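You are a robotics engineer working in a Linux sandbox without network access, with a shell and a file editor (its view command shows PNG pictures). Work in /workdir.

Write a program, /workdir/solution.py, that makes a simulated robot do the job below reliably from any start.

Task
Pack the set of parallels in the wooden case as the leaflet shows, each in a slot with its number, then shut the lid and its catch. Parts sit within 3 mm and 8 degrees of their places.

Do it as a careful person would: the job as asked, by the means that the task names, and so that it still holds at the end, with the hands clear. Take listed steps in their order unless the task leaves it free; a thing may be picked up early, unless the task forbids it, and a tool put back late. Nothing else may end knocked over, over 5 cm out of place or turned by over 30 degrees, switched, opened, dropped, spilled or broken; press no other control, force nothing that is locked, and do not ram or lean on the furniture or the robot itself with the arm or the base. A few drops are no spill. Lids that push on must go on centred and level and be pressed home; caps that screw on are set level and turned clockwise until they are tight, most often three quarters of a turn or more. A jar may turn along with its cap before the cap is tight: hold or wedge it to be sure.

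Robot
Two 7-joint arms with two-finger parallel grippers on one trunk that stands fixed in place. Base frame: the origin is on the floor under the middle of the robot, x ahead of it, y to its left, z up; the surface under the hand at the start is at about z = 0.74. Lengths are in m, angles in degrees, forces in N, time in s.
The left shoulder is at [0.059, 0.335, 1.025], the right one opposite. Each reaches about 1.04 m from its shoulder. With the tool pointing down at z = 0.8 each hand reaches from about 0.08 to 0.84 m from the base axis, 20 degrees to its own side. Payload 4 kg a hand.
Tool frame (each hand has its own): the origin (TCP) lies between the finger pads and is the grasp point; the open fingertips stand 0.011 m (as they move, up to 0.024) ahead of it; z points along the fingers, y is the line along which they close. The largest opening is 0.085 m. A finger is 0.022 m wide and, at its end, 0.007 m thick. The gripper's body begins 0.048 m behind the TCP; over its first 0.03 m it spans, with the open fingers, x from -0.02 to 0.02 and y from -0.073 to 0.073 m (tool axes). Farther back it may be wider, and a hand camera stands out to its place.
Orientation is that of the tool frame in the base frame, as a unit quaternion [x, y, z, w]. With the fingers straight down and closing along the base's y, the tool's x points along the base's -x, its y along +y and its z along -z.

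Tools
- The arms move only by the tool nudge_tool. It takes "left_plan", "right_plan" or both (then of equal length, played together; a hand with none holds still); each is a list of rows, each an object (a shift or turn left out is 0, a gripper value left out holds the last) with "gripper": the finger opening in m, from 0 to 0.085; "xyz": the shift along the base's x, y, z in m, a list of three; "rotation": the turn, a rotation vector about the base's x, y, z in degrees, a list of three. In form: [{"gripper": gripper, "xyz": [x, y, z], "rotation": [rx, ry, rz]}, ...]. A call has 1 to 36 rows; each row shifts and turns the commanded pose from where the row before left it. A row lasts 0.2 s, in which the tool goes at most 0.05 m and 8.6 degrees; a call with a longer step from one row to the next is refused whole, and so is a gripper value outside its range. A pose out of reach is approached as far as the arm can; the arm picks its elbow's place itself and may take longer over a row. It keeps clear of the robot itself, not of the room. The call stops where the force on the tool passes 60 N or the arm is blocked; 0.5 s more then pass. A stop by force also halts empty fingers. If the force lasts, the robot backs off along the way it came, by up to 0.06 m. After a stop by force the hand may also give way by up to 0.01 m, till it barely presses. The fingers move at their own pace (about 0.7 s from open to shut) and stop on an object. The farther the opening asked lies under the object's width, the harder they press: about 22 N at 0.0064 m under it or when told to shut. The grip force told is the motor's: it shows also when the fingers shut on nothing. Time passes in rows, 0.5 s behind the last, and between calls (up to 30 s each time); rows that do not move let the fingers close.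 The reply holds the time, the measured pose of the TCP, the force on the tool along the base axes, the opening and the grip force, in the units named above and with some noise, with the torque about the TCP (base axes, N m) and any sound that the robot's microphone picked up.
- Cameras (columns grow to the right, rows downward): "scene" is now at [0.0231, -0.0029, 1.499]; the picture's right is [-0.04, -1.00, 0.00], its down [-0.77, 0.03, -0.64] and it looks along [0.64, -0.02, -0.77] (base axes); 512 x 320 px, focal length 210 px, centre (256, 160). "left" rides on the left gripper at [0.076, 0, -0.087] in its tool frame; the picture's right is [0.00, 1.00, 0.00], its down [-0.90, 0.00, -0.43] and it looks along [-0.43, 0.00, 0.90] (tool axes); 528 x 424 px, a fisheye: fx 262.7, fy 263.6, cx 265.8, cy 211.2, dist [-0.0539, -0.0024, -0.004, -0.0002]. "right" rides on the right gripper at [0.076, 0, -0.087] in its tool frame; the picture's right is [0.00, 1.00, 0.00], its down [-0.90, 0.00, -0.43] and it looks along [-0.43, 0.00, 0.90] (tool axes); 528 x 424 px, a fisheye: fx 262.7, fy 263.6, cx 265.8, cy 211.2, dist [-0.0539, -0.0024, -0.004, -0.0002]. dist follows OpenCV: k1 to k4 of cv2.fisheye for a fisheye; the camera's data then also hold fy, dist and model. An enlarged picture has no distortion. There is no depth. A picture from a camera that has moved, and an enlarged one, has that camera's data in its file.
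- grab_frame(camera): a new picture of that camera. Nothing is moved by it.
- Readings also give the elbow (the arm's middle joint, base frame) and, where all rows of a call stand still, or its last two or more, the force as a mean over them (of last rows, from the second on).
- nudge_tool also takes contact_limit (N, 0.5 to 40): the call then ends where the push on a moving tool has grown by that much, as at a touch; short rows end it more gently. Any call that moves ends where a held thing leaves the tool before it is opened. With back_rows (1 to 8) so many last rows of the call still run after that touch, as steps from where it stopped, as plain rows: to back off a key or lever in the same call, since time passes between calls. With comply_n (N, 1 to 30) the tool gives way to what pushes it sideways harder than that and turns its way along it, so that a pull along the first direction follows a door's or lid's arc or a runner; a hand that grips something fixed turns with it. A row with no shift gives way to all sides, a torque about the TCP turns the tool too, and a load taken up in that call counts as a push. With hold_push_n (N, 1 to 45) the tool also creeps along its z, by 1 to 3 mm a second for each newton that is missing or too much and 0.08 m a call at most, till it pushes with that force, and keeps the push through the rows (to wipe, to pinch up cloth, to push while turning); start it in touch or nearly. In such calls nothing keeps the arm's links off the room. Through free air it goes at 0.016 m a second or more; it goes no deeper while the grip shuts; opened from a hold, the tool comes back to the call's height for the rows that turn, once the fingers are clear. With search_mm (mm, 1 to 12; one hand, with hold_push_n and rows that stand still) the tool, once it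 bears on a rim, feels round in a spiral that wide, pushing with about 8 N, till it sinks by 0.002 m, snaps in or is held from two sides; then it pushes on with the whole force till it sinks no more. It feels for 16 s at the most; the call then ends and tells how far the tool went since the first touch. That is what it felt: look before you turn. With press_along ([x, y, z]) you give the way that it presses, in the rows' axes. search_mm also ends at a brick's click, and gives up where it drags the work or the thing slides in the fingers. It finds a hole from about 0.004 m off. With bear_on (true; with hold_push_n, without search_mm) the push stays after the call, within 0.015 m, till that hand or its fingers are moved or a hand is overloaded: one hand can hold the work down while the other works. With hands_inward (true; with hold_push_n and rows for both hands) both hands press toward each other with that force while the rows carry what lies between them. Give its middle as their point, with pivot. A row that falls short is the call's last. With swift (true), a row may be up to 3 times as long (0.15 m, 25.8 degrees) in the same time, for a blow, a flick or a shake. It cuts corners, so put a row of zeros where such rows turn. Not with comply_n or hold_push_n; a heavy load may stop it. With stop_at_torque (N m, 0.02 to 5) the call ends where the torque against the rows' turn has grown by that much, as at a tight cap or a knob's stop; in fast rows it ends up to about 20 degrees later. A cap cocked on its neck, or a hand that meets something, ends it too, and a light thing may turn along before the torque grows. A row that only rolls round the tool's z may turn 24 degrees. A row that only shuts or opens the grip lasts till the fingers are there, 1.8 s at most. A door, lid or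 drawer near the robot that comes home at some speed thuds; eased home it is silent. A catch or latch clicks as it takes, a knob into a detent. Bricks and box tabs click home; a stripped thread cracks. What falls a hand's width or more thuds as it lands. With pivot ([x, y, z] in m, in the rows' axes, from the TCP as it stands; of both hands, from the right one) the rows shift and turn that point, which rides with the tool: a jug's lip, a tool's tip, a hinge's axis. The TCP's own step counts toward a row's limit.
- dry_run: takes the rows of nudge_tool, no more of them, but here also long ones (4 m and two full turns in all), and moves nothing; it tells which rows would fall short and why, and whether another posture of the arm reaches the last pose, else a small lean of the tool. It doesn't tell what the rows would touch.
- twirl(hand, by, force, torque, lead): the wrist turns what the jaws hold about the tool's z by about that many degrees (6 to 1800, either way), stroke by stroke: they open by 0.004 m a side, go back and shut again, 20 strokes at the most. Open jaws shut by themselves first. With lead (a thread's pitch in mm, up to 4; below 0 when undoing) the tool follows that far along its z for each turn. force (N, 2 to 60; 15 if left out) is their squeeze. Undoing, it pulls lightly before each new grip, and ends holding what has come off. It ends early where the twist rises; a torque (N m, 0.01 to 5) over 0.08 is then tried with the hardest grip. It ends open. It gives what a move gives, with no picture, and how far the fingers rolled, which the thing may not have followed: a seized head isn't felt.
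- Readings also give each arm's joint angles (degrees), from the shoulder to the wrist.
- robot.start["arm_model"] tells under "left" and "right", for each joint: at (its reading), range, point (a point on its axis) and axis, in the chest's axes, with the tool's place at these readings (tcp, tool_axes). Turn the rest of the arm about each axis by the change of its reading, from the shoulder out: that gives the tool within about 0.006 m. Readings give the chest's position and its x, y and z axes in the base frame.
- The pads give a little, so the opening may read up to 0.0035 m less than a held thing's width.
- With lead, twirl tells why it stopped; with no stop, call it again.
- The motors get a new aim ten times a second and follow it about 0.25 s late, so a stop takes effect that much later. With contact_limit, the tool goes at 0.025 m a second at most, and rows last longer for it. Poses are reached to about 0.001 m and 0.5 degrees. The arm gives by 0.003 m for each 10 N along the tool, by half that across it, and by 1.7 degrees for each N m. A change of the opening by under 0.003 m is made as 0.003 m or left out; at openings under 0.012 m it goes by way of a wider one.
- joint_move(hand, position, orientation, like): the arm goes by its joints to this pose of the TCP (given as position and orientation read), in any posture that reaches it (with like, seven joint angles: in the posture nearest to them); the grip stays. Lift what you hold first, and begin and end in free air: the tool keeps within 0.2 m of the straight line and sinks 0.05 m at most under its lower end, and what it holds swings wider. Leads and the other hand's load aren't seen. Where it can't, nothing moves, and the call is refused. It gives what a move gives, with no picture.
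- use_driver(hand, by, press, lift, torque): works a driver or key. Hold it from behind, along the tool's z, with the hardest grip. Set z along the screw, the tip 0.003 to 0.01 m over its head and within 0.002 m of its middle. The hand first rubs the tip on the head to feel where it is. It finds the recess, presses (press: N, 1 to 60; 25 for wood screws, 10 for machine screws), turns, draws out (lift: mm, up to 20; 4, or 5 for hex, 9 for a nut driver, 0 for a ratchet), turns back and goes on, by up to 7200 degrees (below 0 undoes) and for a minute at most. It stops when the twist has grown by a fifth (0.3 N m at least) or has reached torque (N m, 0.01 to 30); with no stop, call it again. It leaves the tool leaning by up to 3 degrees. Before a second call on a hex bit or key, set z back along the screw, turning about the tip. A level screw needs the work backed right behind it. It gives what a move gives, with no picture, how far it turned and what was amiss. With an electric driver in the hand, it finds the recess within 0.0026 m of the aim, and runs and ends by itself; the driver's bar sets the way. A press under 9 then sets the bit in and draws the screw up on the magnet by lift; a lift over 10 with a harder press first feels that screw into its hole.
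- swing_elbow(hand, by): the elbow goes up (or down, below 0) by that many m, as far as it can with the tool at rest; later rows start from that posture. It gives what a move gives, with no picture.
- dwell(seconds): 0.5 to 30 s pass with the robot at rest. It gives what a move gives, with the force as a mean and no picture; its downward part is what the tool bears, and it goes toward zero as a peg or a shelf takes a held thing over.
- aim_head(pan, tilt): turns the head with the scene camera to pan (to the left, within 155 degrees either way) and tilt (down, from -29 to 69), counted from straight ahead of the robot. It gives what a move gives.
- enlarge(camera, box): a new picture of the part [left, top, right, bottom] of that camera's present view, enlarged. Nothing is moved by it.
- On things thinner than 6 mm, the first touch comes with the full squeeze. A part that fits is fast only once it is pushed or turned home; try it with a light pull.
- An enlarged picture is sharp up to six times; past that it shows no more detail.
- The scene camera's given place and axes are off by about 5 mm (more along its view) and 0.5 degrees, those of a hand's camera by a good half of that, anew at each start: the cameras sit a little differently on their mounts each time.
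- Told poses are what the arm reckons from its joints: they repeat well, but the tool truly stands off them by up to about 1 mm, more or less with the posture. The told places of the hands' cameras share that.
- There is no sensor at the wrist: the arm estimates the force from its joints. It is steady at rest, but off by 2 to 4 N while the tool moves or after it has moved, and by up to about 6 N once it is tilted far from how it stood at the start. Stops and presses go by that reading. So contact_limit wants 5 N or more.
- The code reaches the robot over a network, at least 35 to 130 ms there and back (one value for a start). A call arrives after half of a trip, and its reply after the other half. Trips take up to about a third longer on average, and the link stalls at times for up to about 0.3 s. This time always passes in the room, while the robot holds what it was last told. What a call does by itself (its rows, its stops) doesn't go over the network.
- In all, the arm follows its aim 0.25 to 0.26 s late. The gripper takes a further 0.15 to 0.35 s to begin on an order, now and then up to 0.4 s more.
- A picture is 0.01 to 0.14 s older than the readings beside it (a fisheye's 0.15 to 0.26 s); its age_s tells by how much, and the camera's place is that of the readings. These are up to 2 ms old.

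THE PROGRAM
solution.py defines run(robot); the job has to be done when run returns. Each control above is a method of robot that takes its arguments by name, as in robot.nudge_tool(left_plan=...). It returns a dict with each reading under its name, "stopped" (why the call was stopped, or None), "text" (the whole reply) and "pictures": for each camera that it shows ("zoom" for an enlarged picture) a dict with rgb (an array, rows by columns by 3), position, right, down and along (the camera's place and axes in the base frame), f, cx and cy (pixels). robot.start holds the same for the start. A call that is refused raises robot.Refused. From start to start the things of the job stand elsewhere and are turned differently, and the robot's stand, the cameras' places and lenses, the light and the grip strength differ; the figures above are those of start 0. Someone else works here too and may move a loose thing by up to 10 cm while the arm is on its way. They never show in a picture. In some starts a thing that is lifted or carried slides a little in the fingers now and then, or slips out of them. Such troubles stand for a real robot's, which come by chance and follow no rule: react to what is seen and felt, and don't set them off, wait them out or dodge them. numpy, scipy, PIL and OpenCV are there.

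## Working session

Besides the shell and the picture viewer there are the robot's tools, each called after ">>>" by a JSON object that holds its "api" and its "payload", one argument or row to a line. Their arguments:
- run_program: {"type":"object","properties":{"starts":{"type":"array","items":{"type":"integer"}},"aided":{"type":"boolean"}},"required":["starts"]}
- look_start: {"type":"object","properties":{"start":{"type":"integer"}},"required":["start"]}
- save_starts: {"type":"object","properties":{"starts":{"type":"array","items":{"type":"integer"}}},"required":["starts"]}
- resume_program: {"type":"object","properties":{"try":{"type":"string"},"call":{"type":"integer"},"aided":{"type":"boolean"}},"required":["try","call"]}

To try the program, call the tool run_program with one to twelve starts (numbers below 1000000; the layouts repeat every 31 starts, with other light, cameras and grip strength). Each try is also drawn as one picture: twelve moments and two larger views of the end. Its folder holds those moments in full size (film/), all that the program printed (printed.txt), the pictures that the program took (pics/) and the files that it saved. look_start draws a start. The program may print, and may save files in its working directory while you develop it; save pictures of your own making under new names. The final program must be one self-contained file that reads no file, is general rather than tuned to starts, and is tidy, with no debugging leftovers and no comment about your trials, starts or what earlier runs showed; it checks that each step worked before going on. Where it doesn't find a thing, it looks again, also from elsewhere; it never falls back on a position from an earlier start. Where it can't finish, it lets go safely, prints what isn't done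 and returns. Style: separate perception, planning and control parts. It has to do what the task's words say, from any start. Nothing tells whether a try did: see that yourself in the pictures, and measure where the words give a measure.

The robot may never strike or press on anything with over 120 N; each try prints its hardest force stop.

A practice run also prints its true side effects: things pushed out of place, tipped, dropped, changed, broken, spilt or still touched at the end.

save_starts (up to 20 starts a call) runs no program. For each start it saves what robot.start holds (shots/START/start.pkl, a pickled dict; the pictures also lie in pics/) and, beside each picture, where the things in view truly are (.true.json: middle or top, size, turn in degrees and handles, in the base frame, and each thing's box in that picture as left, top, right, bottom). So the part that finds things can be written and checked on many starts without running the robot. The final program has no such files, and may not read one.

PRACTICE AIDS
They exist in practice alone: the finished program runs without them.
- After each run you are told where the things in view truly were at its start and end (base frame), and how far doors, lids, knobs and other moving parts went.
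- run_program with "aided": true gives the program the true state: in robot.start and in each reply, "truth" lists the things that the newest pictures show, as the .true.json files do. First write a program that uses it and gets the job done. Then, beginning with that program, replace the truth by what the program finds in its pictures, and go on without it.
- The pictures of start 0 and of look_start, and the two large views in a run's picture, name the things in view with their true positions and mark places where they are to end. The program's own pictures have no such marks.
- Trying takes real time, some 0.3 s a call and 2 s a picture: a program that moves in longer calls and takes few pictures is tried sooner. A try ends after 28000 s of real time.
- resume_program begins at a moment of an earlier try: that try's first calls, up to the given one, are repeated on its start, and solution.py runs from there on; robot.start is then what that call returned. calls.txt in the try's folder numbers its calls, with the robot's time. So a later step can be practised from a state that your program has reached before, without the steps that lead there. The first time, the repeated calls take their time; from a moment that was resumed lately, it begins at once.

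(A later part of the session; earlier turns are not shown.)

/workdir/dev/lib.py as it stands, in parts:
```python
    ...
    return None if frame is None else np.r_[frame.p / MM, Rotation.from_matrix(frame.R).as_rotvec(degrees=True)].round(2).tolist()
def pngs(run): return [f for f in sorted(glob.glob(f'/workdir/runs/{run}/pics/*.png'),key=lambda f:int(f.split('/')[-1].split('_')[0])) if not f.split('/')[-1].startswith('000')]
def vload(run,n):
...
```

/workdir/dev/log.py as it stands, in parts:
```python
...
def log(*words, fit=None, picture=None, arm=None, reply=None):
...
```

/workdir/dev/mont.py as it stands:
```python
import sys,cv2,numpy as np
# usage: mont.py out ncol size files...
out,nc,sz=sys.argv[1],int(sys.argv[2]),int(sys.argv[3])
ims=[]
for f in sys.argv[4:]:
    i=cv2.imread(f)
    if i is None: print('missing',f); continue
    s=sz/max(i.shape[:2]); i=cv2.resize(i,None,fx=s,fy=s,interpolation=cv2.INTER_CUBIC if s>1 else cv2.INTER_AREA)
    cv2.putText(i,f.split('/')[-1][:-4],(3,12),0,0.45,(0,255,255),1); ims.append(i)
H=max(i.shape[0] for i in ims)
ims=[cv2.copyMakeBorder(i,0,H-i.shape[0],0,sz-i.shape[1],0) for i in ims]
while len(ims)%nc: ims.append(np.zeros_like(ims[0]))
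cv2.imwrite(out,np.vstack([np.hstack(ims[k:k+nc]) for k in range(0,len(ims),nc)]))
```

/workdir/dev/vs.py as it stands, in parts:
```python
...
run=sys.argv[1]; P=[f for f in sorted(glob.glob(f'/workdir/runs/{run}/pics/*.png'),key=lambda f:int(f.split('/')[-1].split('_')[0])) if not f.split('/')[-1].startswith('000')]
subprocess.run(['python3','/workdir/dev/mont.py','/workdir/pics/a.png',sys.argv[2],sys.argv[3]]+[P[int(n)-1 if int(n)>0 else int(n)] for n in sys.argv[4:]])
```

>>> {"api": "run_program", "payload": {
  "starts": [12,34,36,37,40,41,42,43,45,46,49,51]
}}

```text
start 12: the program ran to its end; ended at 580 s after 318 calls; force stops 0; side effects: para is still touched; picture: runs/013_start12/film.png
truly, at the start (base frame, m): wooden case middle [0.597, -0.014, 0.754], turned -7.0 degrees; steel parallel middle [0.486, 0.295, 0.76], turned -90.0 degrees; steel parallel middle [0.518, 0.295, 0.756], turned -90.0 degrees; steel parallel middle [0.55, 0.295, 0.766], turned -90.0 degrees; steel parallel middle [0.582, 0.295, 0.758], turned -90.0 degrees; steel parallel middle [0.614, 0.295, 0.764], turned -90.0 degrees; steel parallel middle [0.646, 0.295, 0.77], turned -90.0 degrees; steel parallel middle [0.678, 0.295, 0.762], turned -90.0 degrees; steel parallel middle [0.71, 0.295, 0.768], turned -90.0 degrees; steel parallel middle [0.486, -0.245, 0.758], turned -90.0 degrees; steel parallel middle [0.518, -0.245, 0.762], turned -90.0 degrees; steel parallel middle [0.55, -0.245, 0.756], turned -90.0 degrees; steel parallel middle [0.582, -0.245, 0.768], turned -90.0 degrees; steel parallel middle [0.614, -0.245, 0.76], turned -90.0 degrees; steel parallel middle [0.646, -0.245, 0.766], turned -90.0 degrees; steel parallel middle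 [0.678, -0.245, 0.77], turned -90.0 degrees
truly, at the end (base frame, m): wooden case middle [0.597, -0.014, 0.754], turned -7.0 degrees; steel parallel middle [0.52, -0.035, 0.773], turned -7.0 degrees; steel parallel middle [0.516, -0.078, 0.787], turned -7.0 degrees; steel parallel middle [0.676, 0.012, 0.779], turned -7.0 degrees; steel parallel middle [0.518, -0.056, 0.771], turned -7.0 degrees; steel parallel middle [0.674, -0.008, 0.777], turned -7.0 degrees; steel parallel middle [0.682, 0.055, 0.783], turned -7.0 degrees; steel parallel middle [0.524, -0.014, 0.775], turned -7.0 degrees; steel parallel middle [0.679, 0.036, 0.781], turned -7.0 degrees; steel parallel middle [0.665, -0.076, 0.771], turned 173.0 degrees; steel parallel middle [0.671, -0.032, 0.775], turned 173.0 degrees; steel parallel middle [0.55, -0.245, 0.756], turned -90.0 degrees; steel parallel middle [0.532, 0.052, 0.781], turned 173.0 degrees; steel parallel middle [0.668, -0.054, 0.773], turned 173.0 degrees; steel parallel middle [0.53, 0.032, 0.779], turned 173.0 degrees; steel parallel middle [0.535, 0.074, 0.783], turned 173.0 degrees
TROUBLE the case is not where it was

start 34: the program ran to its end; ended at 626 s after 356 calls; force stops 0; side effects: none; picture: runs/013_start34/film.png
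truly, at the start (base frame, m): wooden case middle [0.68, 0.015, 0.754], turned 36.0 degrees; steel parallel middle [0.486, 0.295, 0.76], turned -90.0 degrees; steel parallel middle [0.518, 0.295, 0.756], turned -90.0 degrees; steel parallel middle [0.55, 0.295, 0.766], turned -90.0 degrees; steel parallel middle [0.582, 0.295, 0.758], turned -90.0 degrees; steel parallel middle [0.614, 0.295, 0.764], turned -90.0 degrees; steel parallel middle [0.646, 0.295, 0.77], turned -90.0 degrees; steel parallel middle [0.678, 0.295, 0.762], turned -90.0 degrees; steel parallel middle [0.71, 0.295, 0.768], turned -90.0 degrees; steel parallel middle [0.486, -0.245, 0.758], turned -90.0 degrees; steel parallel middle [0.518, -0.245, 0.762], turned -90.0 degrees; steel parallel middle [0.55, -0.245, 0.756], turned -90.0 degrees; steel parallel middle [0.582, -0.245, 0.768], turned -90.0 degrees; steel parallel middle [0.614, -0.245, 0.76], turned -90.0 degrees; steel parallel middle [0.646, -0.245, 0.766], turned -90.0 degrees; steel parallel middle [0.678, -0.245, 0.77], turned -90.0 degrees
truly, at the end (base frame, m): wooden case middle [0.68, 0.015, 0.754], turned 36.0 degrees; steel parallel middle [0.64, -0.053, 0.773], turned 37.0 degrees; steel parallel middle [0.785, 0.0, 0.769], turned -143.0 degrees; steel parallel middle [0.718, 0.09, 0.779], turned 36.0 degrees; steel parallel middle [0.653, -0.071, 0.771], turned 36.0 degrees; steel parallel middle [0.731, 0.072, 0.777], turned 36.0 degrees; steel parallel middle [0.692, 0.125, 0.783], turned -144.0 degrees; steel parallel middle [0.624, -0.035, 0.775], turned 36.0 degrees; steel parallel middle [0.706, 0.106, 0.781], turned -144.0 degrees; steel parallel middle [0.772, 0.017, 0.771], turned -144.0 degrees;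 steel parallel middle [0.746, 0.052, 0.775], turned -144.0 degrees; steel parallel middle [0.666, -0.089, 0.769], turned -144.0 degrees; steel parallel middle [0.586, 0.017, 0.781], turned -143.0 degrees; steel parallel middle [0.759, 0.035, 0.773], turned -143.0 degrees; steel parallel middle [0.6, -0.001, 0.779], turned -143.0 degrees; steel parallel middle [0.574, 0.036, 0.783], turned -143.0 degrees

start 36: the program ran to its end; ended at 589 s after 329 calls; force stops 0; side effects: none; picture: runs/013_start36/film.png
truly, at the start (base frame, m): wooden case middle [0.692, 0.086, 0.754], turned 178.0 degrees; steel parallel middle [0.536, 0.345, 0.76], turned -90.0 degrees; steel parallel middle [0.568, 0.345, 0.756], turned -90.0 degrees; steel parallel middle [0.6, 0.345, 0.766], turned -90.0 degrees; steel parallel middle [0.632, 0.345, 0.758], turned -90.0 degrees; steel parallel middle [0.664, 0.345, 0.764], turned -90.0 degrees; steel parallel middle [0.696, 0.345, 0.77], turned -90.0 degrees; steel parallel middle [0.728, 0.345, 0.762], turned -90.0 degrees; steel parallel middle [0.76, 0.345, 0.768], turned -90.0 degrees; steel parallel middle [0.536, -0.195, 0.758], turned -90.0 degrees; steel parallel middle [0.568, -0.195, 0.762], turned -90.0 degrees; steel parallel middle [0.6, -0.195, 0.756], turned -90.0 degrees; steel parallel middle [0.632, -0.195, 0.768], turned -90.0 degrees; steel parallel middle [0.664, -0.195, 0.76], turned -90.0 degrees; steel parallel middle [0.696, -0.195, 0.766], turned -90.0 degrees; steel parallel middle [0.728, -0.195, 0.77], turned -90.0 degrees
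truly, at the end (base frame, m): wooden case middle [0.692, 0.086, 0.754], turned 178.0 degrees; steel parallel middle [0.767, 0.115, 0.773], turned 178.0 degrees; steel parallel middle [0.768, 0.159, 0.769], turned 178.0 degrees; steel parallel middle [0.765, 0.048, 0.779], turned 179.0 degrees; steel parallel middle [0.767, 0.137, 0.771], turned 178.0 degrees; steel parallel middle [0.618, 0.075, 0.777], turned 178.0 degrees; steel parallel middle [0.764, 0.005, 0.783], turned 178.0 degrees; steel parallel middle [0.767, 0.093, 0.775], turned 178.0 degrees; steel parallel middle [0.765, 0.027, 0.781], turned 178.0 degrees; steel parallel middle [0.619, 0.141, 0.771], turned 178.0 degrees; steel parallel middle [0.571, -0.195, 0.762], turned -90.0 degrees; steel parallel middle [0.62, 0.162, 0.769], turned 178.0 degrees; steel parallel middle [0.616, 0.031, 0.781], turned -2.0 degrees; steel parallel middle [0.618, 0.119, 0.773], turned 179.0 degrees; steel parallel middle [0.617, 0.053, 0.779], turned -2.0 degrees; steel parallel middle [0.616, 0.009, 0.783], turned 179.0 degrees

start 37: the program ran to its end; ended at 498 s after 280 calls; force stops 0; side effects: none; picture: runs/013_start37/film.png
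truly, at the start (base frame, m): wooden case middle [0.669, -0.057, 0.754], turned -2.0 degrees; steel parallel middle [0.486, 0.295, 0.76], turned -90.0 degrees; steel parallel middle [0.518, 0.295, 0.756], turned -90.0 degrees; steel parallel middle [0.55, 0.295, 0.766], turned -90.0 degrees; steel parallel middle [0.582, 0.295, 0.758], turned -90.0 degrees; steel parallel middle [0.614, 0.295, 0.764], turned -90.0 degrees; steel parallel middle [0.646, 0.295, 0.77], turned -90.0 degrees; steel parallel middle [0.678, 0.295, 0.762], turned -90.0 degrees; steel parallel middle [0.71, 0.295, 0.768], turned -90.0 degrees; steel parallel middle [0.486, -0.245, 0.758], turned -90.0 degrees; steel parallel middle [0.518, -0.245, 0.762], turned -90.0 degrees; steel parallel middle [0.55, -0.245, 0.756], turned -90.0 degrees; steel parallel middle [0.582, -0.245, 0.768], turned -90.0 degrees; steel parallel middle [0.614, -0.245, 0.76], turned -90.0 degrees; steel parallel middle [0.646, -0.245, 0.766], turned -90.0 degrees; steel parallel middle [0.678, -0.245, 0.77], turned -90.0 degrees
truly, at the end (base frame, m): wooden case middle [0.669, -0.057, 0.754], turned -2.0 degrees; steel parallel middle [0.595, -0.085, 0.773], turned -2.0 degrees; steel parallel middle [0.518, 0.295, 0.756], turned -90.0 degrees; steel parallel middle [0.597, -0.018, 0.779], turned -2.0 degrees; steel parallel middle [0.594, -0.107, 0.771], turned -2.0 degrees; steel parallel middle [0.596, -0.038, 0.777], turned -2.0 degrees; steel parallel middle [0.747, 0.02, 0.783], turned -2.0 degrees; steel parallel middle [0.596, -0.062, 0.775], turned -2.0 degrees; steel parallel middle [0.599, 0.006, 0.781], turned -2.0 degrees; steel parallel middle [0.486, -0.245, 0.758], turned -90.0 degrees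; steel parallel middle [0.744, -0.067, 0.775], turned 178.0 degrees; steel parallel middle [0.55, -0.245, 0.756], turned -90.0 degrees; steel parallel middle [0.746, -0.002, 0.781], turned 178.0 degrees; steel parallel middle [0.743, -0.091, 0.773], turned 178.0 degrees; steel parallel middle [0.746, -0.024, 0.779], turned 178.0 degrees; steel parallel middle [0.6, 0.028, 0.783], turned 178.0 degrees
TROUBLE the case is not where it was

start 40: the program ran to its end; ended at 638 s after 356 calls; force stops 0; side effects: none; picture: runs/013_start40/film.png
truly, at the start (base frame, m): wooden case middle [0.62, 0.037, 0.754], turned -172.0 degrees; steel parallel middle [0.486, 0.295, 0.76], turned -90.0 degrees; steel parallel middle [0.518, 0.295, 0.756], turned -90.0 degrees; steel parallel middle [0.55, 0.295, 0.766], turned -90.0 degrees; steel parallel middle [0.582, 0.295, 0.758], turned -90.0 degrees; steel parallel middle [0.614, 0.295, 0.764], turned -90.0 degrees; steel parallel middle [0.646, 0.295, 0.77], turned -90.0 degrees; steel parallel middle [0.678, 0.295, 0.762], turned -90.0 degrees; steel parallel middle [0.71, 0.295, 0.768], turned -90.0 degrees; steel parallel middle [0.486, -0.245, 0.758], turned -90.0 degrees; steel parallel middle [0.518, -0.245, 0.762], turned -90.0 degrees; steel parallel middle [0.55, -0.245, 0.756], turned -90.0 degrees; steel parallel middle [0.582, -0.245, 0.768], turned -90.0 degrees; steel parallel middle [0.614, -0.245, 0.76], turned -90.0 degrees; steel parallel middle [0.646, -0.245, 0.766], turned -90.0 degrees; steel parallel middle [0.678, -0.245, 0.77], turned -90.0 degrees
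truly, at the end (base frame, m): wooden case middle [0.62, 0.037, 0.754], turned -172.0 degrees; steel parallel middle [0.69, 0.078, 0.773], turned 8.0 degrees; steel parallel middle [0.684, 0.121, 0.769], turned 8.0 degrees; steel parallel middle [0.552, -0.009, 0.779], turned 8.0 degrees; steel parallel middle [0.687, 0.099, 0.771], turned 8.0 degrees; steel parallel middle [0.696, 0.034, 0.777], turned 8.0 degrees; steel parallel middle [0.559, -0.053, 0.783], turned 8.0 degrees; steel parallel middle [0.692, 0.055, 0.775], turned 8.0 degrees; steel parallel middle [0.703, -0.01, 0.785], turned 8.0 degrees; steel parallel middle [0.54, 0.079, 0.771], turned 8.0 degrees; steel parallel middle [0.546, 0.035, 0.775], turned 8.0 degrees; steel parallel middle [0.537, 0.1, 0.769], turned -172.0 degrees; steel parallel middle [0.555, -0.033, 0.781], turned 8.0 degrees; steel parallel middle [0.544, 0.056, 0.773], turned 8.0 degrees; steel parallel middle [0.699, 0.012, 0.779], turned -172.0 degrees; steel parallel middle [0.706, -0.031, 0.783], turned -172.0 degrees

start 41: the program ran to its end; ended at 644 s after 359 calls; force stops 0; side effects: none; picture: runs/013_start41/film.png
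truly, at the start (base frame, m): wooden case middle [0.684, -0.003, 0.754], turned 165.0 degrees; steel parallel middle [0.486, 0.295, 0.76], turned -90.0 degrees; steel parallel middle [0.518, 0.295, 0.756], turned -90.0 degrees; steel parallel middle [0.55, 0.295, 0.766], turned -90.0 degrees; steel parallel middle [0.582, 0.295, 0.758], turned -90.0 degrees; steel parallel middle [0.614, 0.295, 0.764], turned -90.0 degrees; steel parallel middle [0.646, 0.295, 0.77], turned -90.0 degrees; steel parallel middle [0.678, 0.295, 0.762], turned -90.0 degrees; steel parallel middle [0.71, 0.295, 0.768], turned -90.0 degrees; steel parallel middle [0.486, -0.245, 0.758], turned -90.0 degrees; steel parallel middle [0.518, -0.245, 0.762], turned -90.0 degrees; steel parallel middle [0.55, -0.245, 0.756], turned -90.0 degrees; steel parallel middle [0.582, -0.245, 0.768], turned -90.0 degrees; steel parallel middle [0.614, -0.245, 0.76], turned -90.0 degrees; steel parallel middle [0.646, -0.245, 0.766], turned -90.0 degrees; steel parallel middle [0.678, -0.245, 0.77], turned -90.0 degrees
truly, at the end (base frame, m): wooden case middle [0.684, -0.003, 0.754], turned 165.0 degrees; steel parallel middle [0.764, 0.007, 0.773], turned -15.0 degrees; steel parallel middle [0.775, 0.05, 0.769], turned -15.0 degrees; steel parallel middle [0.747, -0.056, 0.779], turned -15.0 degrees; steel parallel middle [0.769, 0.029, 0.771], turned -15.0 degrees; steel parallel middle [0.753, -0.035, 0.777], turned -15.0 degrees; steel parallel middle [0.736, -0.099, 0.783], turned -15.0 degrees; steel parallel middle [0.758, -0.014, 0.775], turned -15.0 degrees; steel parallel middle [0.598, -0.039, 0.781], turned -15.0 degrees; steel parallel middle [0.626, 0.067, 0.771], turned 165.0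 degrees; steel parallel middle [0.614, 0.025, 0.775], turned -15.0 degrees; steel parallel middle [0.632, 0.088, 0.769], turned 165.0 degrees; steel parallel middle [0.741, -0.08, 0.781], turned 165.0 degrees; steel parallel middle [0.62, 0.045, 0.773], turned -15.0 degrees; steel parallel middle [0.603, -0.018, 0.779], turned -15.0 degrees; steel parallel middle [0.592, -0.061, 0.783], turned -15.0 degrees
truly, parts that move: case lid turns from 0 (shut) to 100 (open) degrees: 100 at the start, 98.5 to 100 on the way, 100 at the end; case catch turns from 0 (shut) to 80 (open) degrees: 80 at the start, 80 to 80 on the way, 80 at the end

start 42: the program ran to its end; ended at 22 s after 9 calls; force stops 0; side effects: none; picture: runs/013_start42/film.png
truly, at the start (base frame, m): wooden case middle [0.616, 0.033, 0.754], turned 170.0 degrees; steel parallel middle [0.486, 0.345, 0.76], turned -90.0 degrees; steel parallel middle [0.518, 0.345, 0.756], turned -90.0 degrees; steel parallel middle [0.55, 0.345, 0.766], turned -90.0 degrees; steel parallel middle [0.582, 0.345, 0.758], turned -90.0 degrees; steel parallel middle [0.614, 0.345, 0.764], turned -90.0 degrees; steel parallel middle [0.646, 0.345, 0.77], turned -90.0 degrees; steel parallel middle [0.678, 0.345, 0.762], turned -90.0 degrees; steel parallel middle [0.71, 0.345, 0.768], turned -90.0 degrees; steel parallel middle [0.486, -0.195, 0.758], turned -90.0 degrees; steel parallel middle [0.518, -0.195, 0.762], turned -90.0 degrees; steel parallel middle [0.55, -0.195, 0.756], turned -90.0 degrees; steel parallel middle [0.582, -0.195, 0.768], turned -90.0 degrees; steel parallel middle [0.614, -0.195, 0.76], turned -90.0 degrees; steel parallel middle [0.646, -0.195, 0.766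], turned -90.0 degrees; steel parallel middle [0.678, -0.195, 0.77], turned -90.0 degrees
truly, at the end (base frame, m): wooden case middle [0.616, 0.033, 0.754], turned 170.0 degrees; steel parallel middle [0.486, 0.345, 0.76], turned -90.0 degrees; steel parallel middle [0.518, 0.345, 0.756], turned -90.0 degrees; steel parallel middle [0.55, 0.345, 0.766], turned -90.0 degrees; steel parallel middle [0.582, 0.345, 0.758], turned -90.0 degrees; steel parallel middle [0.614, 0.345, 0.764], turned -90.0 degrees; steel parallel middle [0.646, 0.345, 0.77], turned -90.0 degrees; steel parallel middle [0.678, 0.345, 0.762], turned -90.0 degrees; steel parallel middle [0.71, 0.345, 0.768], turned -90.0 degrees; steel parallel middle [0.486, -0.195, 0.758], turned -90.0 degrees; steel parallel middle [0.518, -0.195, 0.762], turned -90.0 degrees; steel parallel middle [0.55, -0.195, 0.756], turned -90.0 degrees; steel parallel middle [0.582, -0.195, 0.768], turned -90.0 degrees; steel parallel middle [0.614, -0.195, 0.76], turned -90.0 degrees; steel parallel middle [0.646, -0.195, 0.766], turned -90.0 degrees; steel parallel middle [0.678, -0.195, 0.77], turned -90.0 degrees
TROUBLE the left arm was stopped on its way: None

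start 43: the program ran to its end; ended at 608 s after 331 calls; force stops 0; side effects: para is still touched; picture: runs/013_start43/film.png
truly, at the start (base frame, m): wooden case middle [0.597, -0.014, 0.754], turned -7.0 degrees; steel parallel middle [0.486, 0.295, 0.76], turned -90.0 degrees; steel parallel middle [0.518, 0.295, 0.756], turned -90.0 degrees; steel parallel middle [0.55, 0.295, 0.766], turned -90.0 degrees; steel parallel middle [0.582, 0.295, 0.758], turned -90.0 degrees; steel parallel middle [0.614, 0.295, 0.764], turned -90.0 degrees; steel parallel middle [0.646, 0.295, 0.77], turned -90.0 degrees; steel parallel middle [0.678, 0.295, 0.762], turned -90.0 degrees; steel parallel middle [0.71, 0.295, 0.768], turned -90.0 degrees; steel parallel middle [0.486, -0.245, 0.758], turned -90.0 degrees; steel parallel middle [0.518, -0.245, 0.762], turned -90.0 degrees; steel parallel middle [0.55, -0.245, 0.756], turned -90.0 degrees; steel parallel middle [0.582, -0.245, 0.768], turned -90.0 degrees; steel parallel middle [0.614, -0.245, 0.76], turned -90.0 degrees; steel parallel middle [0.646, -0.245, 0.766], turned -90.0 degrees; steel parallel middle [0.678, -0.245, 0.77], turned -90.0 degrees
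truly, at the end (base frame, m): wooden case middle [0.597, -0.014, 0.754], turned -7.0 degrees; steel parallel middle [0.521, -0.036, 0.773], turned -7.0 degrees; steel parallel middle [0.515, -0.078, 0.788], turned -7.0 degrees; steel parallel middle [0.676, 0.012, 0.779], turned -7.0 degrees; steel parallel middle [0.518, -0.057, 0.771], turned -7.0 degrees; steel parallel middle [0.673, -0.01, 0.777], turned -7.0 degrees; steel parallel middle [0.682, 0.058, 0.783], turned -7.0 degrees; steel parallel middle [0.524, -0.014, 0.775], turned -7.0 degrees; steel parallel middle [0.679, 0.033, 0.781], turned -7.0 degrees; steel parallel middle [0.665, -0.076, 0.771], turned 173.0 degrees; steel parallel middle [0.671, -0.031, 0.775], turned 173.0 degrees; steel parallel middle [0.55, -0.245, 0.756], turned -90.0 degrees; steel parallel middle [0.532, 0.054, 0.781], turned 173.0 degrees; steel parallel middle [0.668, -0.054, 0.773], turned 173.0 degrees; steel parallel middle [0.529, 0.03, 0.779], turned 172.0 degrees; steel parallel middle [0.535, 0.076, 0.783], turned 173.0 degrees
TROUBLE the case is not where it was

start 45: the program ran to its end; ended at 595 s after 356 calls; force stops 0; side effects: none; picture: runs/013_start45/film.png
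truly, at the start (base frame, m): wooden case middle [0.636, -0.011, 0.754], turned 103.0 degrees; steel parallel middle [0.486, 0.295, 0.76], turned -90.0 degrees; steel parallel middle [0.518, 0.295, 0.756], turned -90.0 degrees; steel parallel middle [0.55, 0.295, 0.766], turned -90.0 degrees; steel parallel middle [0.582, 0.295, 0.758], turned -90.0 degrees; steel parallel middle [0.614, 0.295, 0.764], turned -90.0 degrees; steel parallel middle [0.646, 0.295, 0.77], turned -90.0 degrees; steel parallel middle [0.678, 0.295, 0.762], turned -90.0 degrees; steel parallel middle [0.71, 0.295, 0.768], turned -90.0 degrees; steel parallel middle [0.486, -0.245, 0.758], turned -90.0 degrees; steel parallel middle [0.518, -0.245, 0.762], turned -90.0 degrees; steel parallel middle [0.55, -0.245, 0.756], turned -90.0 degrees; steel parallel middle [0.582, -0.245, 0.768], turned -90.0 degrees; steel parallel middle [0.614, -0.245, 0.76], turned -90.0 degrees; steel parallel middle [0.646, -0.245, 0.766], turned -90.0 degrees; steel parallel middle [0.678, -0.245, 0.77], turned -90.0 degrees
truly, at the end (base frame, m): wooden case middle [0.636, -0.011, 0.754], turned 103.0 degrees; steel parallel middle [0.65, 0.067, 0.773], turned -77.0 degrees; steel parallel middle [0.693, 0.077, 0.769], turned -77.0 degrees; steel parallel middle [0.583, 0.053, 0.779], turned -77.0 degrees; steel parallel middle [0.582, 0.296, 0.758], turned -90.0 degrees; steel parallel middle [0.607, 0.057, 0.777], turned -77.0 degrees; steel parallel middle [0.575, -0.101, 0.783], turned -78.0 degrees; steel parallel middle [0.628, 0.063, 0.775], turned -78.0 degrees; steel parallel middle [0.564, 0.049, 0.781], turned -77.0 degrees; steel parallel middle [0.703, -0.071, 0.771], turned 103.0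 degrees; steel parallel middle [0.659, -0.081, 0.775], turned 103.0 degrees; steel parallel middle [0.55, -0.245, 0.756], turned -90.0 degrees; steel parallel middle [0.596, -0.095, 0.781], turned 103.0 degrees; steel parallel middle [0.681, -0.076, 0.773], turned -77.0 degrees; steel parallel middle [0.618, -0.09, 0.779], turned -77.0 degrees; steel parallel middle [0.542, 0.045, 0.783], turned -77.0 degrees

start 46: the program ran to its end; ended at 598 s after 354 calls; force stops 0; side effects: none; picture: runs/013_start46/film.png
truly, at the start (base frame, m): wooden case middle [0.609, 0.131, 0.754], turned 93.0 degrees; steel parallel middle [0.486, 0.345, 0.76], turned -90.0 degrees; steel parallel middle [0.518, 0.345, 0.756], turned -90.0 degrees; steel parallel middle [0.55, 0.345, 0.766], turned -90.0 degrees; steel parallel middle [0.582, 0.345, 0.758], turned -90.0 degrees; steel parallel middle [0.614, 0.345, 0.764], turned -90.0 degrees; steel parallel middle [0.646, 0.345, 0.77], turned -90.0 degrees; steel parallel middle [0.678, 0.345, 0.762], turned -90.0 degrees; steel parallel middle [0.71, 0.345, 0.768], turned -90.0 degrees; steel parallel middle [0.486, -0.195, 0.758], turned -90.0 degrees; steel parallel middle [0.518, -0.195, 0.762], turned -90.0 degrees; steel parallel middle [0.55, -0.195, 0.756], turned -90.0 degrees; steel parallel middle [0.582, -0.195, 0.768], turned -90.0 degrees; steel parallel middle [0.614, -0.195, 0.76], turned -90.0 degrees; steel parallel middle [0.646, -0.195, 0.766], turned -90.0 degrees; steel parallel middle [0.678, -0.195, 0.77], turned -90.0 degrees
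truly, at the end (base frame, m): wooden case middle [0.609, 0.131, 0.754], turned 93.0 degrees; steel parallel middle [0.637, 0.207, 0.773], turned 93.0 degrees; steel parallel middle [0.681, 0.208, 0.769], turned 93.0 degrees; steel parallel middle [0.57, 0.203, 0.779], turned 93.0 degrees; steel parallel middle [0.659, 0.207, 0.771], turned 93.0 degrees; steel parallel middle [0.593, 0.204, 0.777], turned 93.0 degrees; steel parallel middle [0.527, 0.198, 0.787], turned 93.0 degrees; steel parallel middle [0.615, 0.206, 0.775], turned 93.0 degrees; steel parallel middle [0.546, 0.202, 0.781], turned 93.0 degrees; steel parallel middle [0.665, 0.06, 0.771], turned -87.0 degrees; steel parallel middle [0.62, 0.058, 0.775], turned -87.0 degrees; steel parallel middle [0.687, 0.061, 0.769], turned -87.0 degrees; steel parallel middle [0.556, 0.054, 0.781], turned -87.0 degrees; steel parallel middle [0.644, 0.059, 0.773], turned -87.0 degrees; steel parallel middle [0.578, 0.056, 0.779], turned -87.0 degrees; steel parallel middle [0.531, 0.054, 0.783], turned -87.0 degrees
truly, parts that move: case lid turns from 0 (shut) to 100 (open) degrees: 100 at the start, 100 to 100 on the way, 100 at the end; case catch turns from 0 (shut) to 80 (open) degrees: 80 at the start, 80 to 80 on the way, 80 at the end

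start 49: the program ran to its end; ended at 594 s after 341 calls; force stops 0; side effects: none; picture: runs/013_start49/film.png
truly, at the start (base frame, m): wooden case middle [0.638, -0.013, 0.754], turned 179.0 degrees; steel parallel middle [0.486, 0.245, 0.76], turned -90.0 degrees; steel parallel middle [0.518, 0.245, 0.756], turned -90.0 degrees; steel parallel middle [0.55, 0.245, 0.766], turned -90.0 degrees; steel parallel middle [0.582, 0.245, 0.758], turned -90.0 degrees; steel parallel middle [0.614, 0.245, 0.764], turned -90.0 degrees; steel parallel middle [0.646, 0.245, 0.77], turned -90.0 degrees; steel parallel middle [0.678, 0.245, 0.762], turned -90.0 degrees; steel parallel middle [0.71, 0.245, 0.768], turned -90.0 degrees; steel parallel middle [0.486, -0.295, 0.758], turned -90.0 degrees; steel parallel middle [0.518, -0.295, 0.762], turned -90.0 degrees; steel parallel middle [0.55, -0.295, 0.756], turned -90.0 degrees; steel parallel middle [0.582, -0.295, 0.768], turned -90.0 degrees; steel parallel middle [0.614, -0.295, 0.76], turned -90.0 degrees; steel parallel middle [0.646, -0.295, 0.766], turned -90.0 degrees; steel parallel middle [0.678, -0.295, 0.77], turned -90.0 degrees
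truly, at the end (base frame, m): wooden case middle [0.638, -0.013, 0.754], turned 179.0 degrees; steel parallel middle [0.713, 0.017, 0.773], turned -1.0 degrees; steel parallel middle [0.714, 0.06, 0.769], turned -1.0 degrees; steel parallel middle [0.565, -0.047, 0.783], turned -1.0 degrees; steel parallel middle [0.714, 0.039, 0.771], turned -1.0 degrees; steel parallel middle [0.564, -0.025, 0.777], turned -1.0 degrees; steel parallel middle [0.564, -0.091, 0.783], turned -1.0 degrees; steel parallel middle [0.566, -0.005, 0.779], turned -1.0 degrees; steel parallel middle [0.71, 0.245, 0.768], turned -90.0 degrees; steel parallel middle [0.565, 0.04, 0.771], turned 179.0 degrees; steel parallel middle [0.713, -0.005, 0.775], turned 179.0 degrees; steel parallel middle [0.566, 0.063, 0.769], turned 179.0 degrees; steel parallel middle [0.564, -0.069, 0.781], turned -1.0 degrees; steel parallel middle [0.565, 0.019, 0.773], turned -1.0 degrees; steel parallel middle [0.713, -0.049, 0.779], turned 179.0 degrees; steel parallel middle [0.711, -0.093, 0.783], turned 179.0 degrees

start 51: the program ran to its end; ended at 597 s after 328 calls; force stops 0; side effects: none; picture: runs/013_start51/film.png
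truly, at the start (base frame, m): wooden case middle [0.68, 0.027, 0.754], turned 178.0 degrees; steel parallel middle [0.486, 0.245, 0.76], turned -90.0 degrees; steel parallel middle [0.518, 0.245, 0.756], turned -90.0 degrees; steel parallel middle [0.55, 0.245, 0.766], turned -90.0 degrees; steel parallel middle [0.582, 0.245, 0.758], turned -90.0 degrees; steel parallel middle [0.614, 0.245, 0.764], turned -90.0 degrees; steel parallel middle [0.646, 0.245, 0.77], turned -90.0 degrees; steel parallel middle [0.678, 0.245, 0.762], turned -90.0 degrees; steel parallel middle [0.71, 0.245, 0.768], turned -90.0 degrees; steel parallel middle [0.486, -0.295, 0.758], turned -90.0 degrees; steel parallel middle [0.518, -0.295, 0.762], turned -90.0 degrees; steel parallel middle [0.55, -0.295, 0.756], turned -90.0 degrees; steel parallel middle [0.582, -0.295, 0.768], turned -90.0 degrees; steel parallel middle [0.614, -0.295, 0.76], turned -90.0 degrees; steel parallel middle [0.646, -0.295, 0.766], turned -90.0 degrees; steel parallel middle [0.678, -0.295, 0.77], turned -90.0 degrees
truly, at the end (base frame, m): wooden case middle [0.681, 0.027, 0.754], turned 178.0 degrees; steel parallel middle [0.756, 0.054, 0.773], turned -2.0 degrees; steel parallel middle [0.615, 0.181, 0.749], turned -30.0 degrees; steel parallel middle [0.606, -0.006, 0.779], turned -2.0 degrees; steel parallel middle [0.757, 0.077, 0.771], turned -2.0 degrees; steel parallel middle [0.755, 0.011, 0.777], turned -2.0 degrees; steel parallel middle [0.605, -0.05, 0.783], turned -2.0 degrees; steel parallel middle [0.756, 0.033, 0.775], turned -2.0 degrees; steel parallel middle [0.605, -0.03, 0.781], turned -2.0 degrees; steel parallel middle [0.609, 0.082, 0.771], turned 178.0 degrees; steel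 parallel middle [0.608, 0.039, 0.775], turned 178.0 degrees; steel parallel middle [0.609, 0.104, 0.769], turned 178.0 degrees; steel parallel middle [0.753, -0.035, 0.781], turned 178.0 degrees; steel parallel middle [0.608, 0.06, 0.773], turned 178.0 degrees; steel parallel middle [0.754, -0.013, 0.779], turned 178.0 degrees; steel parallel middle [0.752, -0.055, 0.783], turned 178.0 degrees
```

```bash
cd /workdir; cat > dev/odd.py <<'E'
# odd.py runprefix : only the unusual lines of the logs
import sys,glob,re,ast
for d in sorted(glob.glob(f'/workdir/runs/{sys.argv[1]}*')):
    print('==',d.split('/')[-1]); take=''; prev=''
    for l in open(d+'/log.txt'):
        l=l.rstrip(); w=l.split(); odd=False
        v=[ast.literal_eval(x) for x in re.findall(r'\[[-0-9., e]*,[-0-9., e]*\]',l)]
        if w[2]=='TAKE': take=' '.join(w[:1]+w[3:6]); odd=max(map(abs,v[0][:2]))>6; first=True
        elif w[2]=='watch':
            odd='None' in l or max(map(abs,v[0][:3]))>1.5 or (first and (abs(v[1][0])>1.5 or abs(v[1][2]+0.7)>1.6 or float(w[-1])<0.5)); first=False
        elif w[2]=='seat': odd=v[0][2]>2.2
        elif w[2]=='lies': odd=max(map(abs,v[0][:3]))>1.6 and 'oil b' not in take
        elif w[2] in ('!!','TROUBLE','SKIP','NOTE'): odd=True
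        if odd:
            if take!=prev: print('  <',take,'>'); prev=take
            print('  ',l[:int(sys.argv[2]) if len(sys.argv)>2 else 170])
E
python3 dev/odd.py 013
```

```text
== 013_start12
  < 68.1 oil bottle left >
     85.8 v012  watch [0.7, 0.6, 0.2, 0.0, 0.0, -0.5] [0.9, 0.3, 2.9, 0.0, -0.2, 0.0] 0.74
     93.0 v012  seat False [0.4, 0.1, 2.6, 0.1, -0.2, -0.2] [-1.  -0.9  0.7]
    105.9 v014 TROUBLE the oilstone is not where it was [ 0.6302 -0.336   0.7995] 0.0288
  < 145.4 46 mm parallel >
    162.8 v023  watch [0.2, 1.0, 0.0, 0.0, 0.0, -0.4] [0.5, 0.1, -5.3, -0.0, -0.6, -0.2] 0.89
  < 441.9 26 mm parallel >
    455.4 v059  watch [-0.1, 0.1, -0.2, 0.0, 0.0, 0.1] [0.5, 0.1, -3.0, 0.0, -0.4, -0.2] 1.0
  < 475.2 26 mm parallel >
    486.1 v063  watch [-0.8, -1.2, -0.0, 0.0, 0.0, 0.4] [0.8, -0.4, -0.1, 0.0, -0.1, -0.0] 0.44
  < 501.8 22 mm parallel >
    512.9 v067  watch [-0.3, 0.1, 0.0, 0.0, 0.0, 0.0] [0.1, -0.3, -1.1, 0.0, -0.2, -0.1] 0.44
  < 531.3 22 mm parallel >
    546.6 v071  watch [1.6, 1.6, -0.1, 0.0, 0.0, -0.4] [-0.1, 0.2, -1.1, 0.0, -0.2, -0.1] 1.0
  < 565.1 18 mm parallel >
    579.6 v075  watch None [0.3, 0.1, -1.0, 0.0, -0.1, -0.0] 0.89
    579.6 v075 TROUBLE the case is not where it was [ 0.5114 -0.0772  0.8129] 0.004
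    579.6 v076 TROUBLE the case is not where it was
== 013_start34
  < 61.2 oil bottle left >
     85.5 v012  seat False [0.1, 0.6, 2.4, -0.1, -0.0, 0.0] [-1.3  0.8  4.2]
  < 153.4 46 mm parallel >
    167.8 v024  watch [-0.2, -0.1, -0.4, 0.0, 0.0, 0.0] [-2.3, 0.3, 0.0, -0.0, -0.0, -0.0] 0.0
== 013_start36
  < 69.4 oil bottle left >
     81.3 v012  watch [-0.4, -0.3, -0.5, 0.0, 0.0, 0.1] [0.6, 0.3, 1.2, 0.0, -0.2, 0.0] 0.65
  < 164.9 42 mm parallel >
    179.6 v024  watch [-0.0, 0.2, -0.4, 0.0, 0.0, -0.0] [1.6, 0.3, -3.6, 0.0, -0.4, -0.0] 1.0
  < 200.8 42 mm parallel >
    219.9 v028  seat False [0.5, -0.6, 3.2, 0.0, -0.2, 0.1] [-2.7  1.6 -0.2]
  < 296.1 34 mm parallel >
    303.9 v038 !! right stopped in row 6 (right hand): the held thing left the tool; the commanded pose is now the measured one [] False [-0.7 55.2 -5.1 48.9  4.7 75.9 83.5]
    303.9 v038 TROUBLE the right arm was stopped on its way: stopped in row 6 (right hand): the held thing left the tool; the commanded pose is now the measured one [ 0.7103
  < 370.6 30 mm parallel >
    375.3 v049 !! right stopped in row 3 (right hand): the held thing left the tool; the commanded pose is now the measured one [] False [ -0.3  43.4 -14.6  90.7   0.5  44.8
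    385.9 v051  watch [0.8, 0.3, -0.2, 0.0, 0.0, -0.2] [1.6, -3.1, -2.5, -0.0, -0.3, -1.6] 0.0
    395.8 v052  lies [1.8, 4.5, -2.8, 0.0, -0.3, -0.0] 395.8
  < 499.2 22 mm parallel >
    512.4 v067  watch [0.3, 0.4, -0.6, 0.0, 0.0, -0.2] [0.2, 0.3, -2.5, 0.0, -0.2, -0.1] 0.89
== 013_start37
  < 56.7 oil bottle left >
     71.7 v012  watch [0.3, 0.1, -0.2, 0.0, 0.0, 0.3] [-7.0, 0.1, -9.8, -0.0, 3.1, 0.0] 0.19
  < 472.9 22 mm parallel >
    497.4 v065  watch None [0.5, -0.1, -1.0, -0.0, -0.1, 0.0] 1.0
    497.4 v065 TROUBLE the case is not where it was [ 0.591  -0.1069  0.8094] 0.01
    497.4 v066 TROUBLE the case is not where it was
== 013_start40
  < 66.3 oil bottle left >
     77.7 v012  watch [-0.3, -0.5, 0.2, 0.0, 0.0, -0.0] [0.6, 0.2, 1.6, 0.0, -0.3, 0.0] 0.68
  < 201.1 42 mm parallel >
    220.1 v028  seat False [-1.0, -0.5, 2.8, -0.0, -0.0, -0.2] [-0.1 -0.9  0.7]
== 013_start41
  < 68.0 oil bottle left >
     68.0 v010 TAKE oil bottle left [6.4, 3.2, 0.2, -0.2, -0.3, 3.6] cost 0.36
     78.4 v012  watch [0.0, -0.4, 0.0, 0.0, 0.0, 0.3] [-6.2, 0.0, -9.1, 0.0, 3.2, -0.0] 0.22
  < 96.5 oilstone right [1.7, >
    122.8 v017  lies [-2.6, 0.2, -3.1, -0.0, -0.9, 0.5] 122.8
  < 227.4 42 mm parallel >
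    243.3 v032  watch [-0.6, 2.1, -0.1, 0.0, 0.0, -0.3] [0.1, -0.4, -0.7, -0.0, -0.0, 0.4] 0.78
  < 490.0 26 mm parallel >
    510.7 v064  seat False [0.8, 0.0, 5.0, -0.2, 0.1, 0.0] [-0.6  0.1  0.9]
== 013_start42
     16.7 v002 !! left None [] OUT OF REACH [175.5 -51.5  94.7  60.8  65.2  87.9 -58.3]
     22.2 v003 !! left None [] OUT OF REACH [175.2 -51.7  95.   61.1  64.7  87.4 -60.6]
     22.2 v003 TROUBLE the left arm was stopped on its way: None
== 013_start43
  < 70.2 oil bottle left >
     88.5 v012  watch [-0.6, -0.7, -0.6, 0.0, 0.0, -0.8] [0.6, -0.0, 2.7, -0.0, -0.2, -0.0] 0.78
     95.5 v012  seat False [-0.0, 0.1, 3.0, 0.1, 0.1, 0.1] [-0.5 -2.   2.1]
  < 593.3 18 mm parallel >
    607.7 v076  watch None [0.1, 0.4, -0.5, 0.0, -0.1, -0.6] 0.89
    607.7 v076 TROUBLE the case is not where it was [ 0.51   -0.0785  0.8128] 0.004
    607.7 v077 TROUBLE the case is not where it was
== 013_start45
  < 67.2 oil bottle left >
     78.7 v012  watch [-0.5, 0.6, 0.1, 0.0, 0.0, -0.2] [0.7, -0.0, 1.5, -0.0, -0.3, -0.0] 0.68
  < 159.9 46 mm parallel >
    182.9 v025  lies [0.3, -0.1, -5.2, 0.0, -0.7, -0.3] 182.9
  < 281.0 38 mm parallel >
    298.3 v040  seat False [0.8, 0.5, 2.3, -0.1, -0.1, 0.1] [-2.7 -0.3 -0.1]
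  < 364.1 30 mm parallel >
    378.2 v052  watch [0.2, -0.2, -0.0, 0.0, 0.0, -0.0] [0.7, 0.2, -3.2, -0.0, -0.5, 0.0] 0.89
  < 517.1 22 mm parallel >
    522.0 v070 !! left stopped in row 3 (left hand): the held thing left the tool; the commanded pose is now the measured one [] False [-1.1 44.  -8.1 88.5  7.6 47.9 79.9]
    527.4 v072  watch [0.0, 0.5, 0.1, 0.0, 0.0, -0.0] [1.3, -2.9, -7.3, -0.0, -1.0, -1.3] 0.22
    537.7 v073  lies [4.2, 5.4, 2.0, -0.0, 0.2, -0.3] 537.7
  < 572.1 18 mm parallel >
    577.2 v078 !! right stopped in row 3 (right hand): the held thing left the tool; the commanded pose is now the measured one [] False [-21.   46.1 -28.3  95.8  -0.3  41.8
    583.0 v080  watch [0.4, -0.2, 0.2, 0.0, 0.0, 0.1] [-0.2, 3.5, -7.2, 0.0, -0.5, -0.2] 0.0
    593.7 v081  lies [0.4, -4.1, -7.1, 0.0, -0.5, -0.1] 593.7
== 013_start46
  < 58.2 oil bottle left >
     69.6 v012  watch [-0.2, 0.5, -0.1, 0.0, 0.0, 0.1] [0.4, 0.3, 2.1, -0.0, -0.4, -0.0] 0.53
     76.7 v012  seat False [0.3, -0.0, 2.5, 0.0, -0.2, -0.1] [0.4 0.4 0.1]
  < 85.3 oilstone left [-0.6, >
     97.7 v016  watch [-0.1, -0.3, 0.1, 0.0, 0.0, 0.0] [0.2, -1.2, -2.8, -0.0, -0.0, -0.1] 0.67
  < 115.6 46 mm parallel >
    130.2 v020  watch [0.1, -0.1, 0.1, 0.0, 0.0, 0.0] [-3.3, -0.2, -4.5, 0.0, -0.5, 0.3] 0.78
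    137.3 v020  seat False [0.9, 0.5, 3.5, 0.4, -0.3, -0.3] [-0.6 -0.7 -0.5]
    140.1 v021  lies [0.7, -0.1, -2.1, 0.0, -0.4, 0.3] 140.1
== 013_start49
  < 160.6 46 mm parallel >
    173.3 v024  watch [0.2, 1.1, -0.4, 0.0, 0.0, 0.6] [0.3, -0.4, -0.6, 0.0, -0.1, 0.3] 0.44
    189.1 v026 TROUBLE the 42 mm parallel is not where it was [0.712  0.2478 0.8273] 0.0167
  < 266.9 38 mm parallel >
    277.1 v039  watch [-0.1, 0.8, -0.2, 0.0, 0.0, 0.5] [-1.8, -0.9, -6.8, -0.0, -1.2, 0.7] 0.33
    286.7 v040  lies [-3.0, -0.3, -3.0, -0.0, -0.7, 0.4] 286.7
  < 291.8 34 mm parallel >
    303.2 v043  watch [0.0, 0.0, 0.2, 0.0, 0.0, -0.0] [-1.3, -0.8, -6.6, -0.0, -1.2, 1.1] 0.11
  < 391.1 30 mm parallel >
    401.7 v055  watch [-0.3, 1.0, -1.3, 0.0, 0.0, 0.5] [-1.7, -1.0, -7.2, 0.0, -1.3, 0.6] 0.44
    411.4 v056  lies [-2.1, -0.6, -2.7, 0.0, -0.7, -0.5] 411.4
  < 416.7 26 mm parallel >
    427.7 v059  watch [-0.4, 0.7, -0.0, 0.0, 0.0, 0.0] [0.1, -0.2, -0.5, 0.0, -0.0, 0.1] 0.22
  < 447.0 26 mm parallel >
    461.2 v063  watch [1.7, -0.4, 0.1, 0.0, 0.0, -0.6] [0.4, 0.5, -0.5, 0.0, -0.1, -0.5] 0.78
  < 513.2 22 mm parallel >
    523.9 v071  watch [-2.0, 0.5, -0.2, 0.0, 0.0, 0.6] [-0.0, -0.1, -0.9, -0.0, -0.2, 0.4] 0.56
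  < 568.9 18 mm parallel >
    583.3 v079  watch [2.0, -0.5, -0.5, 0.0, 0.0, -0.6] [0.0, 0.5, -0.8, -0.0, -0.1, -0.5] 0.78
== 013_start51
  < 67.5 oil bottle left >
     79.0 v012  watch [-2.0, 0.1, 0.2, 0.0, 0.0, -0.3] [0.4, 0.2, 0.9, -0.0, -0.2, -0.0] 0.63
     91.1 v013 SKIP oilstone [array([ 0.604 , -0.1416,  0.76  ])]
  < 127.1 46 mm parallel >
    144.4 v020  watch [2.3, -0.8, -0.5, 0.0, 0.0, 0.3] [0.2, 0.2, -1.1, 0.0, -0.1, 0.0] 0.78
  < 297.6 34 mm parallel >
    313.7 v040  watch [0.4, 0.0, 0.1, 0.0, 0.0, 0.0] [0.2, 0.1, -3.8, 0.0, -0.6, 0.1] 1.0
  < 334.4 34 mm parallel >
    346.4 v044  watch [-1.7, -0.0, 0.8, 0.0, 0.0, -0.3] [0.2, 0.1, -1.3, -0.0, -0.1, -0.1] 0.78
  < 393.9 30 mm parallel >
    407.9 v052  watch [1.9, 1.1, 0.4, 0.0, 0.0, 0.2] [-0.0, 0.2, -0.9, -0.0, -0.2, 0.0] 1.0
  < 587.3 18 mm parallel >
    594.6 v074 !! left stopped in row 9 (left hand): the held thing left the tool; the commanded pose is now the measured one [] False [ 25.9  49.9  22.1  72.7 -23.9  54.6  
    594.6 v074 TROUBLE the left arm was stopped on its way: stopped in row 9 (left hand): the held thing left the tool; the commanded pose is now the measured one [0.6616 0.
```

```bash
cd /workdir
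P(){ python3 - "$@" <<'E'
import sys,glob
run,n=sys.argv[1],int(sys.argv[2]); print([f for f in sorted(glob.glob(f'/workdir/runs/{run}/pics/*.png'),key=lambda f:int(f.split('/')[-1].split('_')[0])) if not f.split('/')[-1].startswith('000')][n-1])
E
}
cat > dev/vv.py <<'E'
# vv.py ncol size run:n run:n ... : montage of numbered views of several runs into pics/a.png
import sys,glob,subprocess
def P(run): return [f for f in sorted(glob.glob(f'/workdir/runs/{run}/pics/*.png'),key=lambda f:int(f.split('/')[-1].split('_')[0])) if not f.split('/')[-1].startswith('000')]
F=[]
for a in sys.argv[3:]:
    r,ns=a.split(':'); r=r.replace('_','_start')
    F+=[P(r)[int(n)-1 if int(n)>0 else int(n)] for n in ns.split(',')]
subprocess.run(['python3','/workdir/dev/mont.py','/workdir/pics/a.png',sys.argv[1],sys.argv[2]]+F)
E
python3 dev/vv.py 4 400 013_12:14,15,75 013_37:12,65 013_49:26,39,40 013_40:28,29 013_46:20,21
```

```text
(no output)
```

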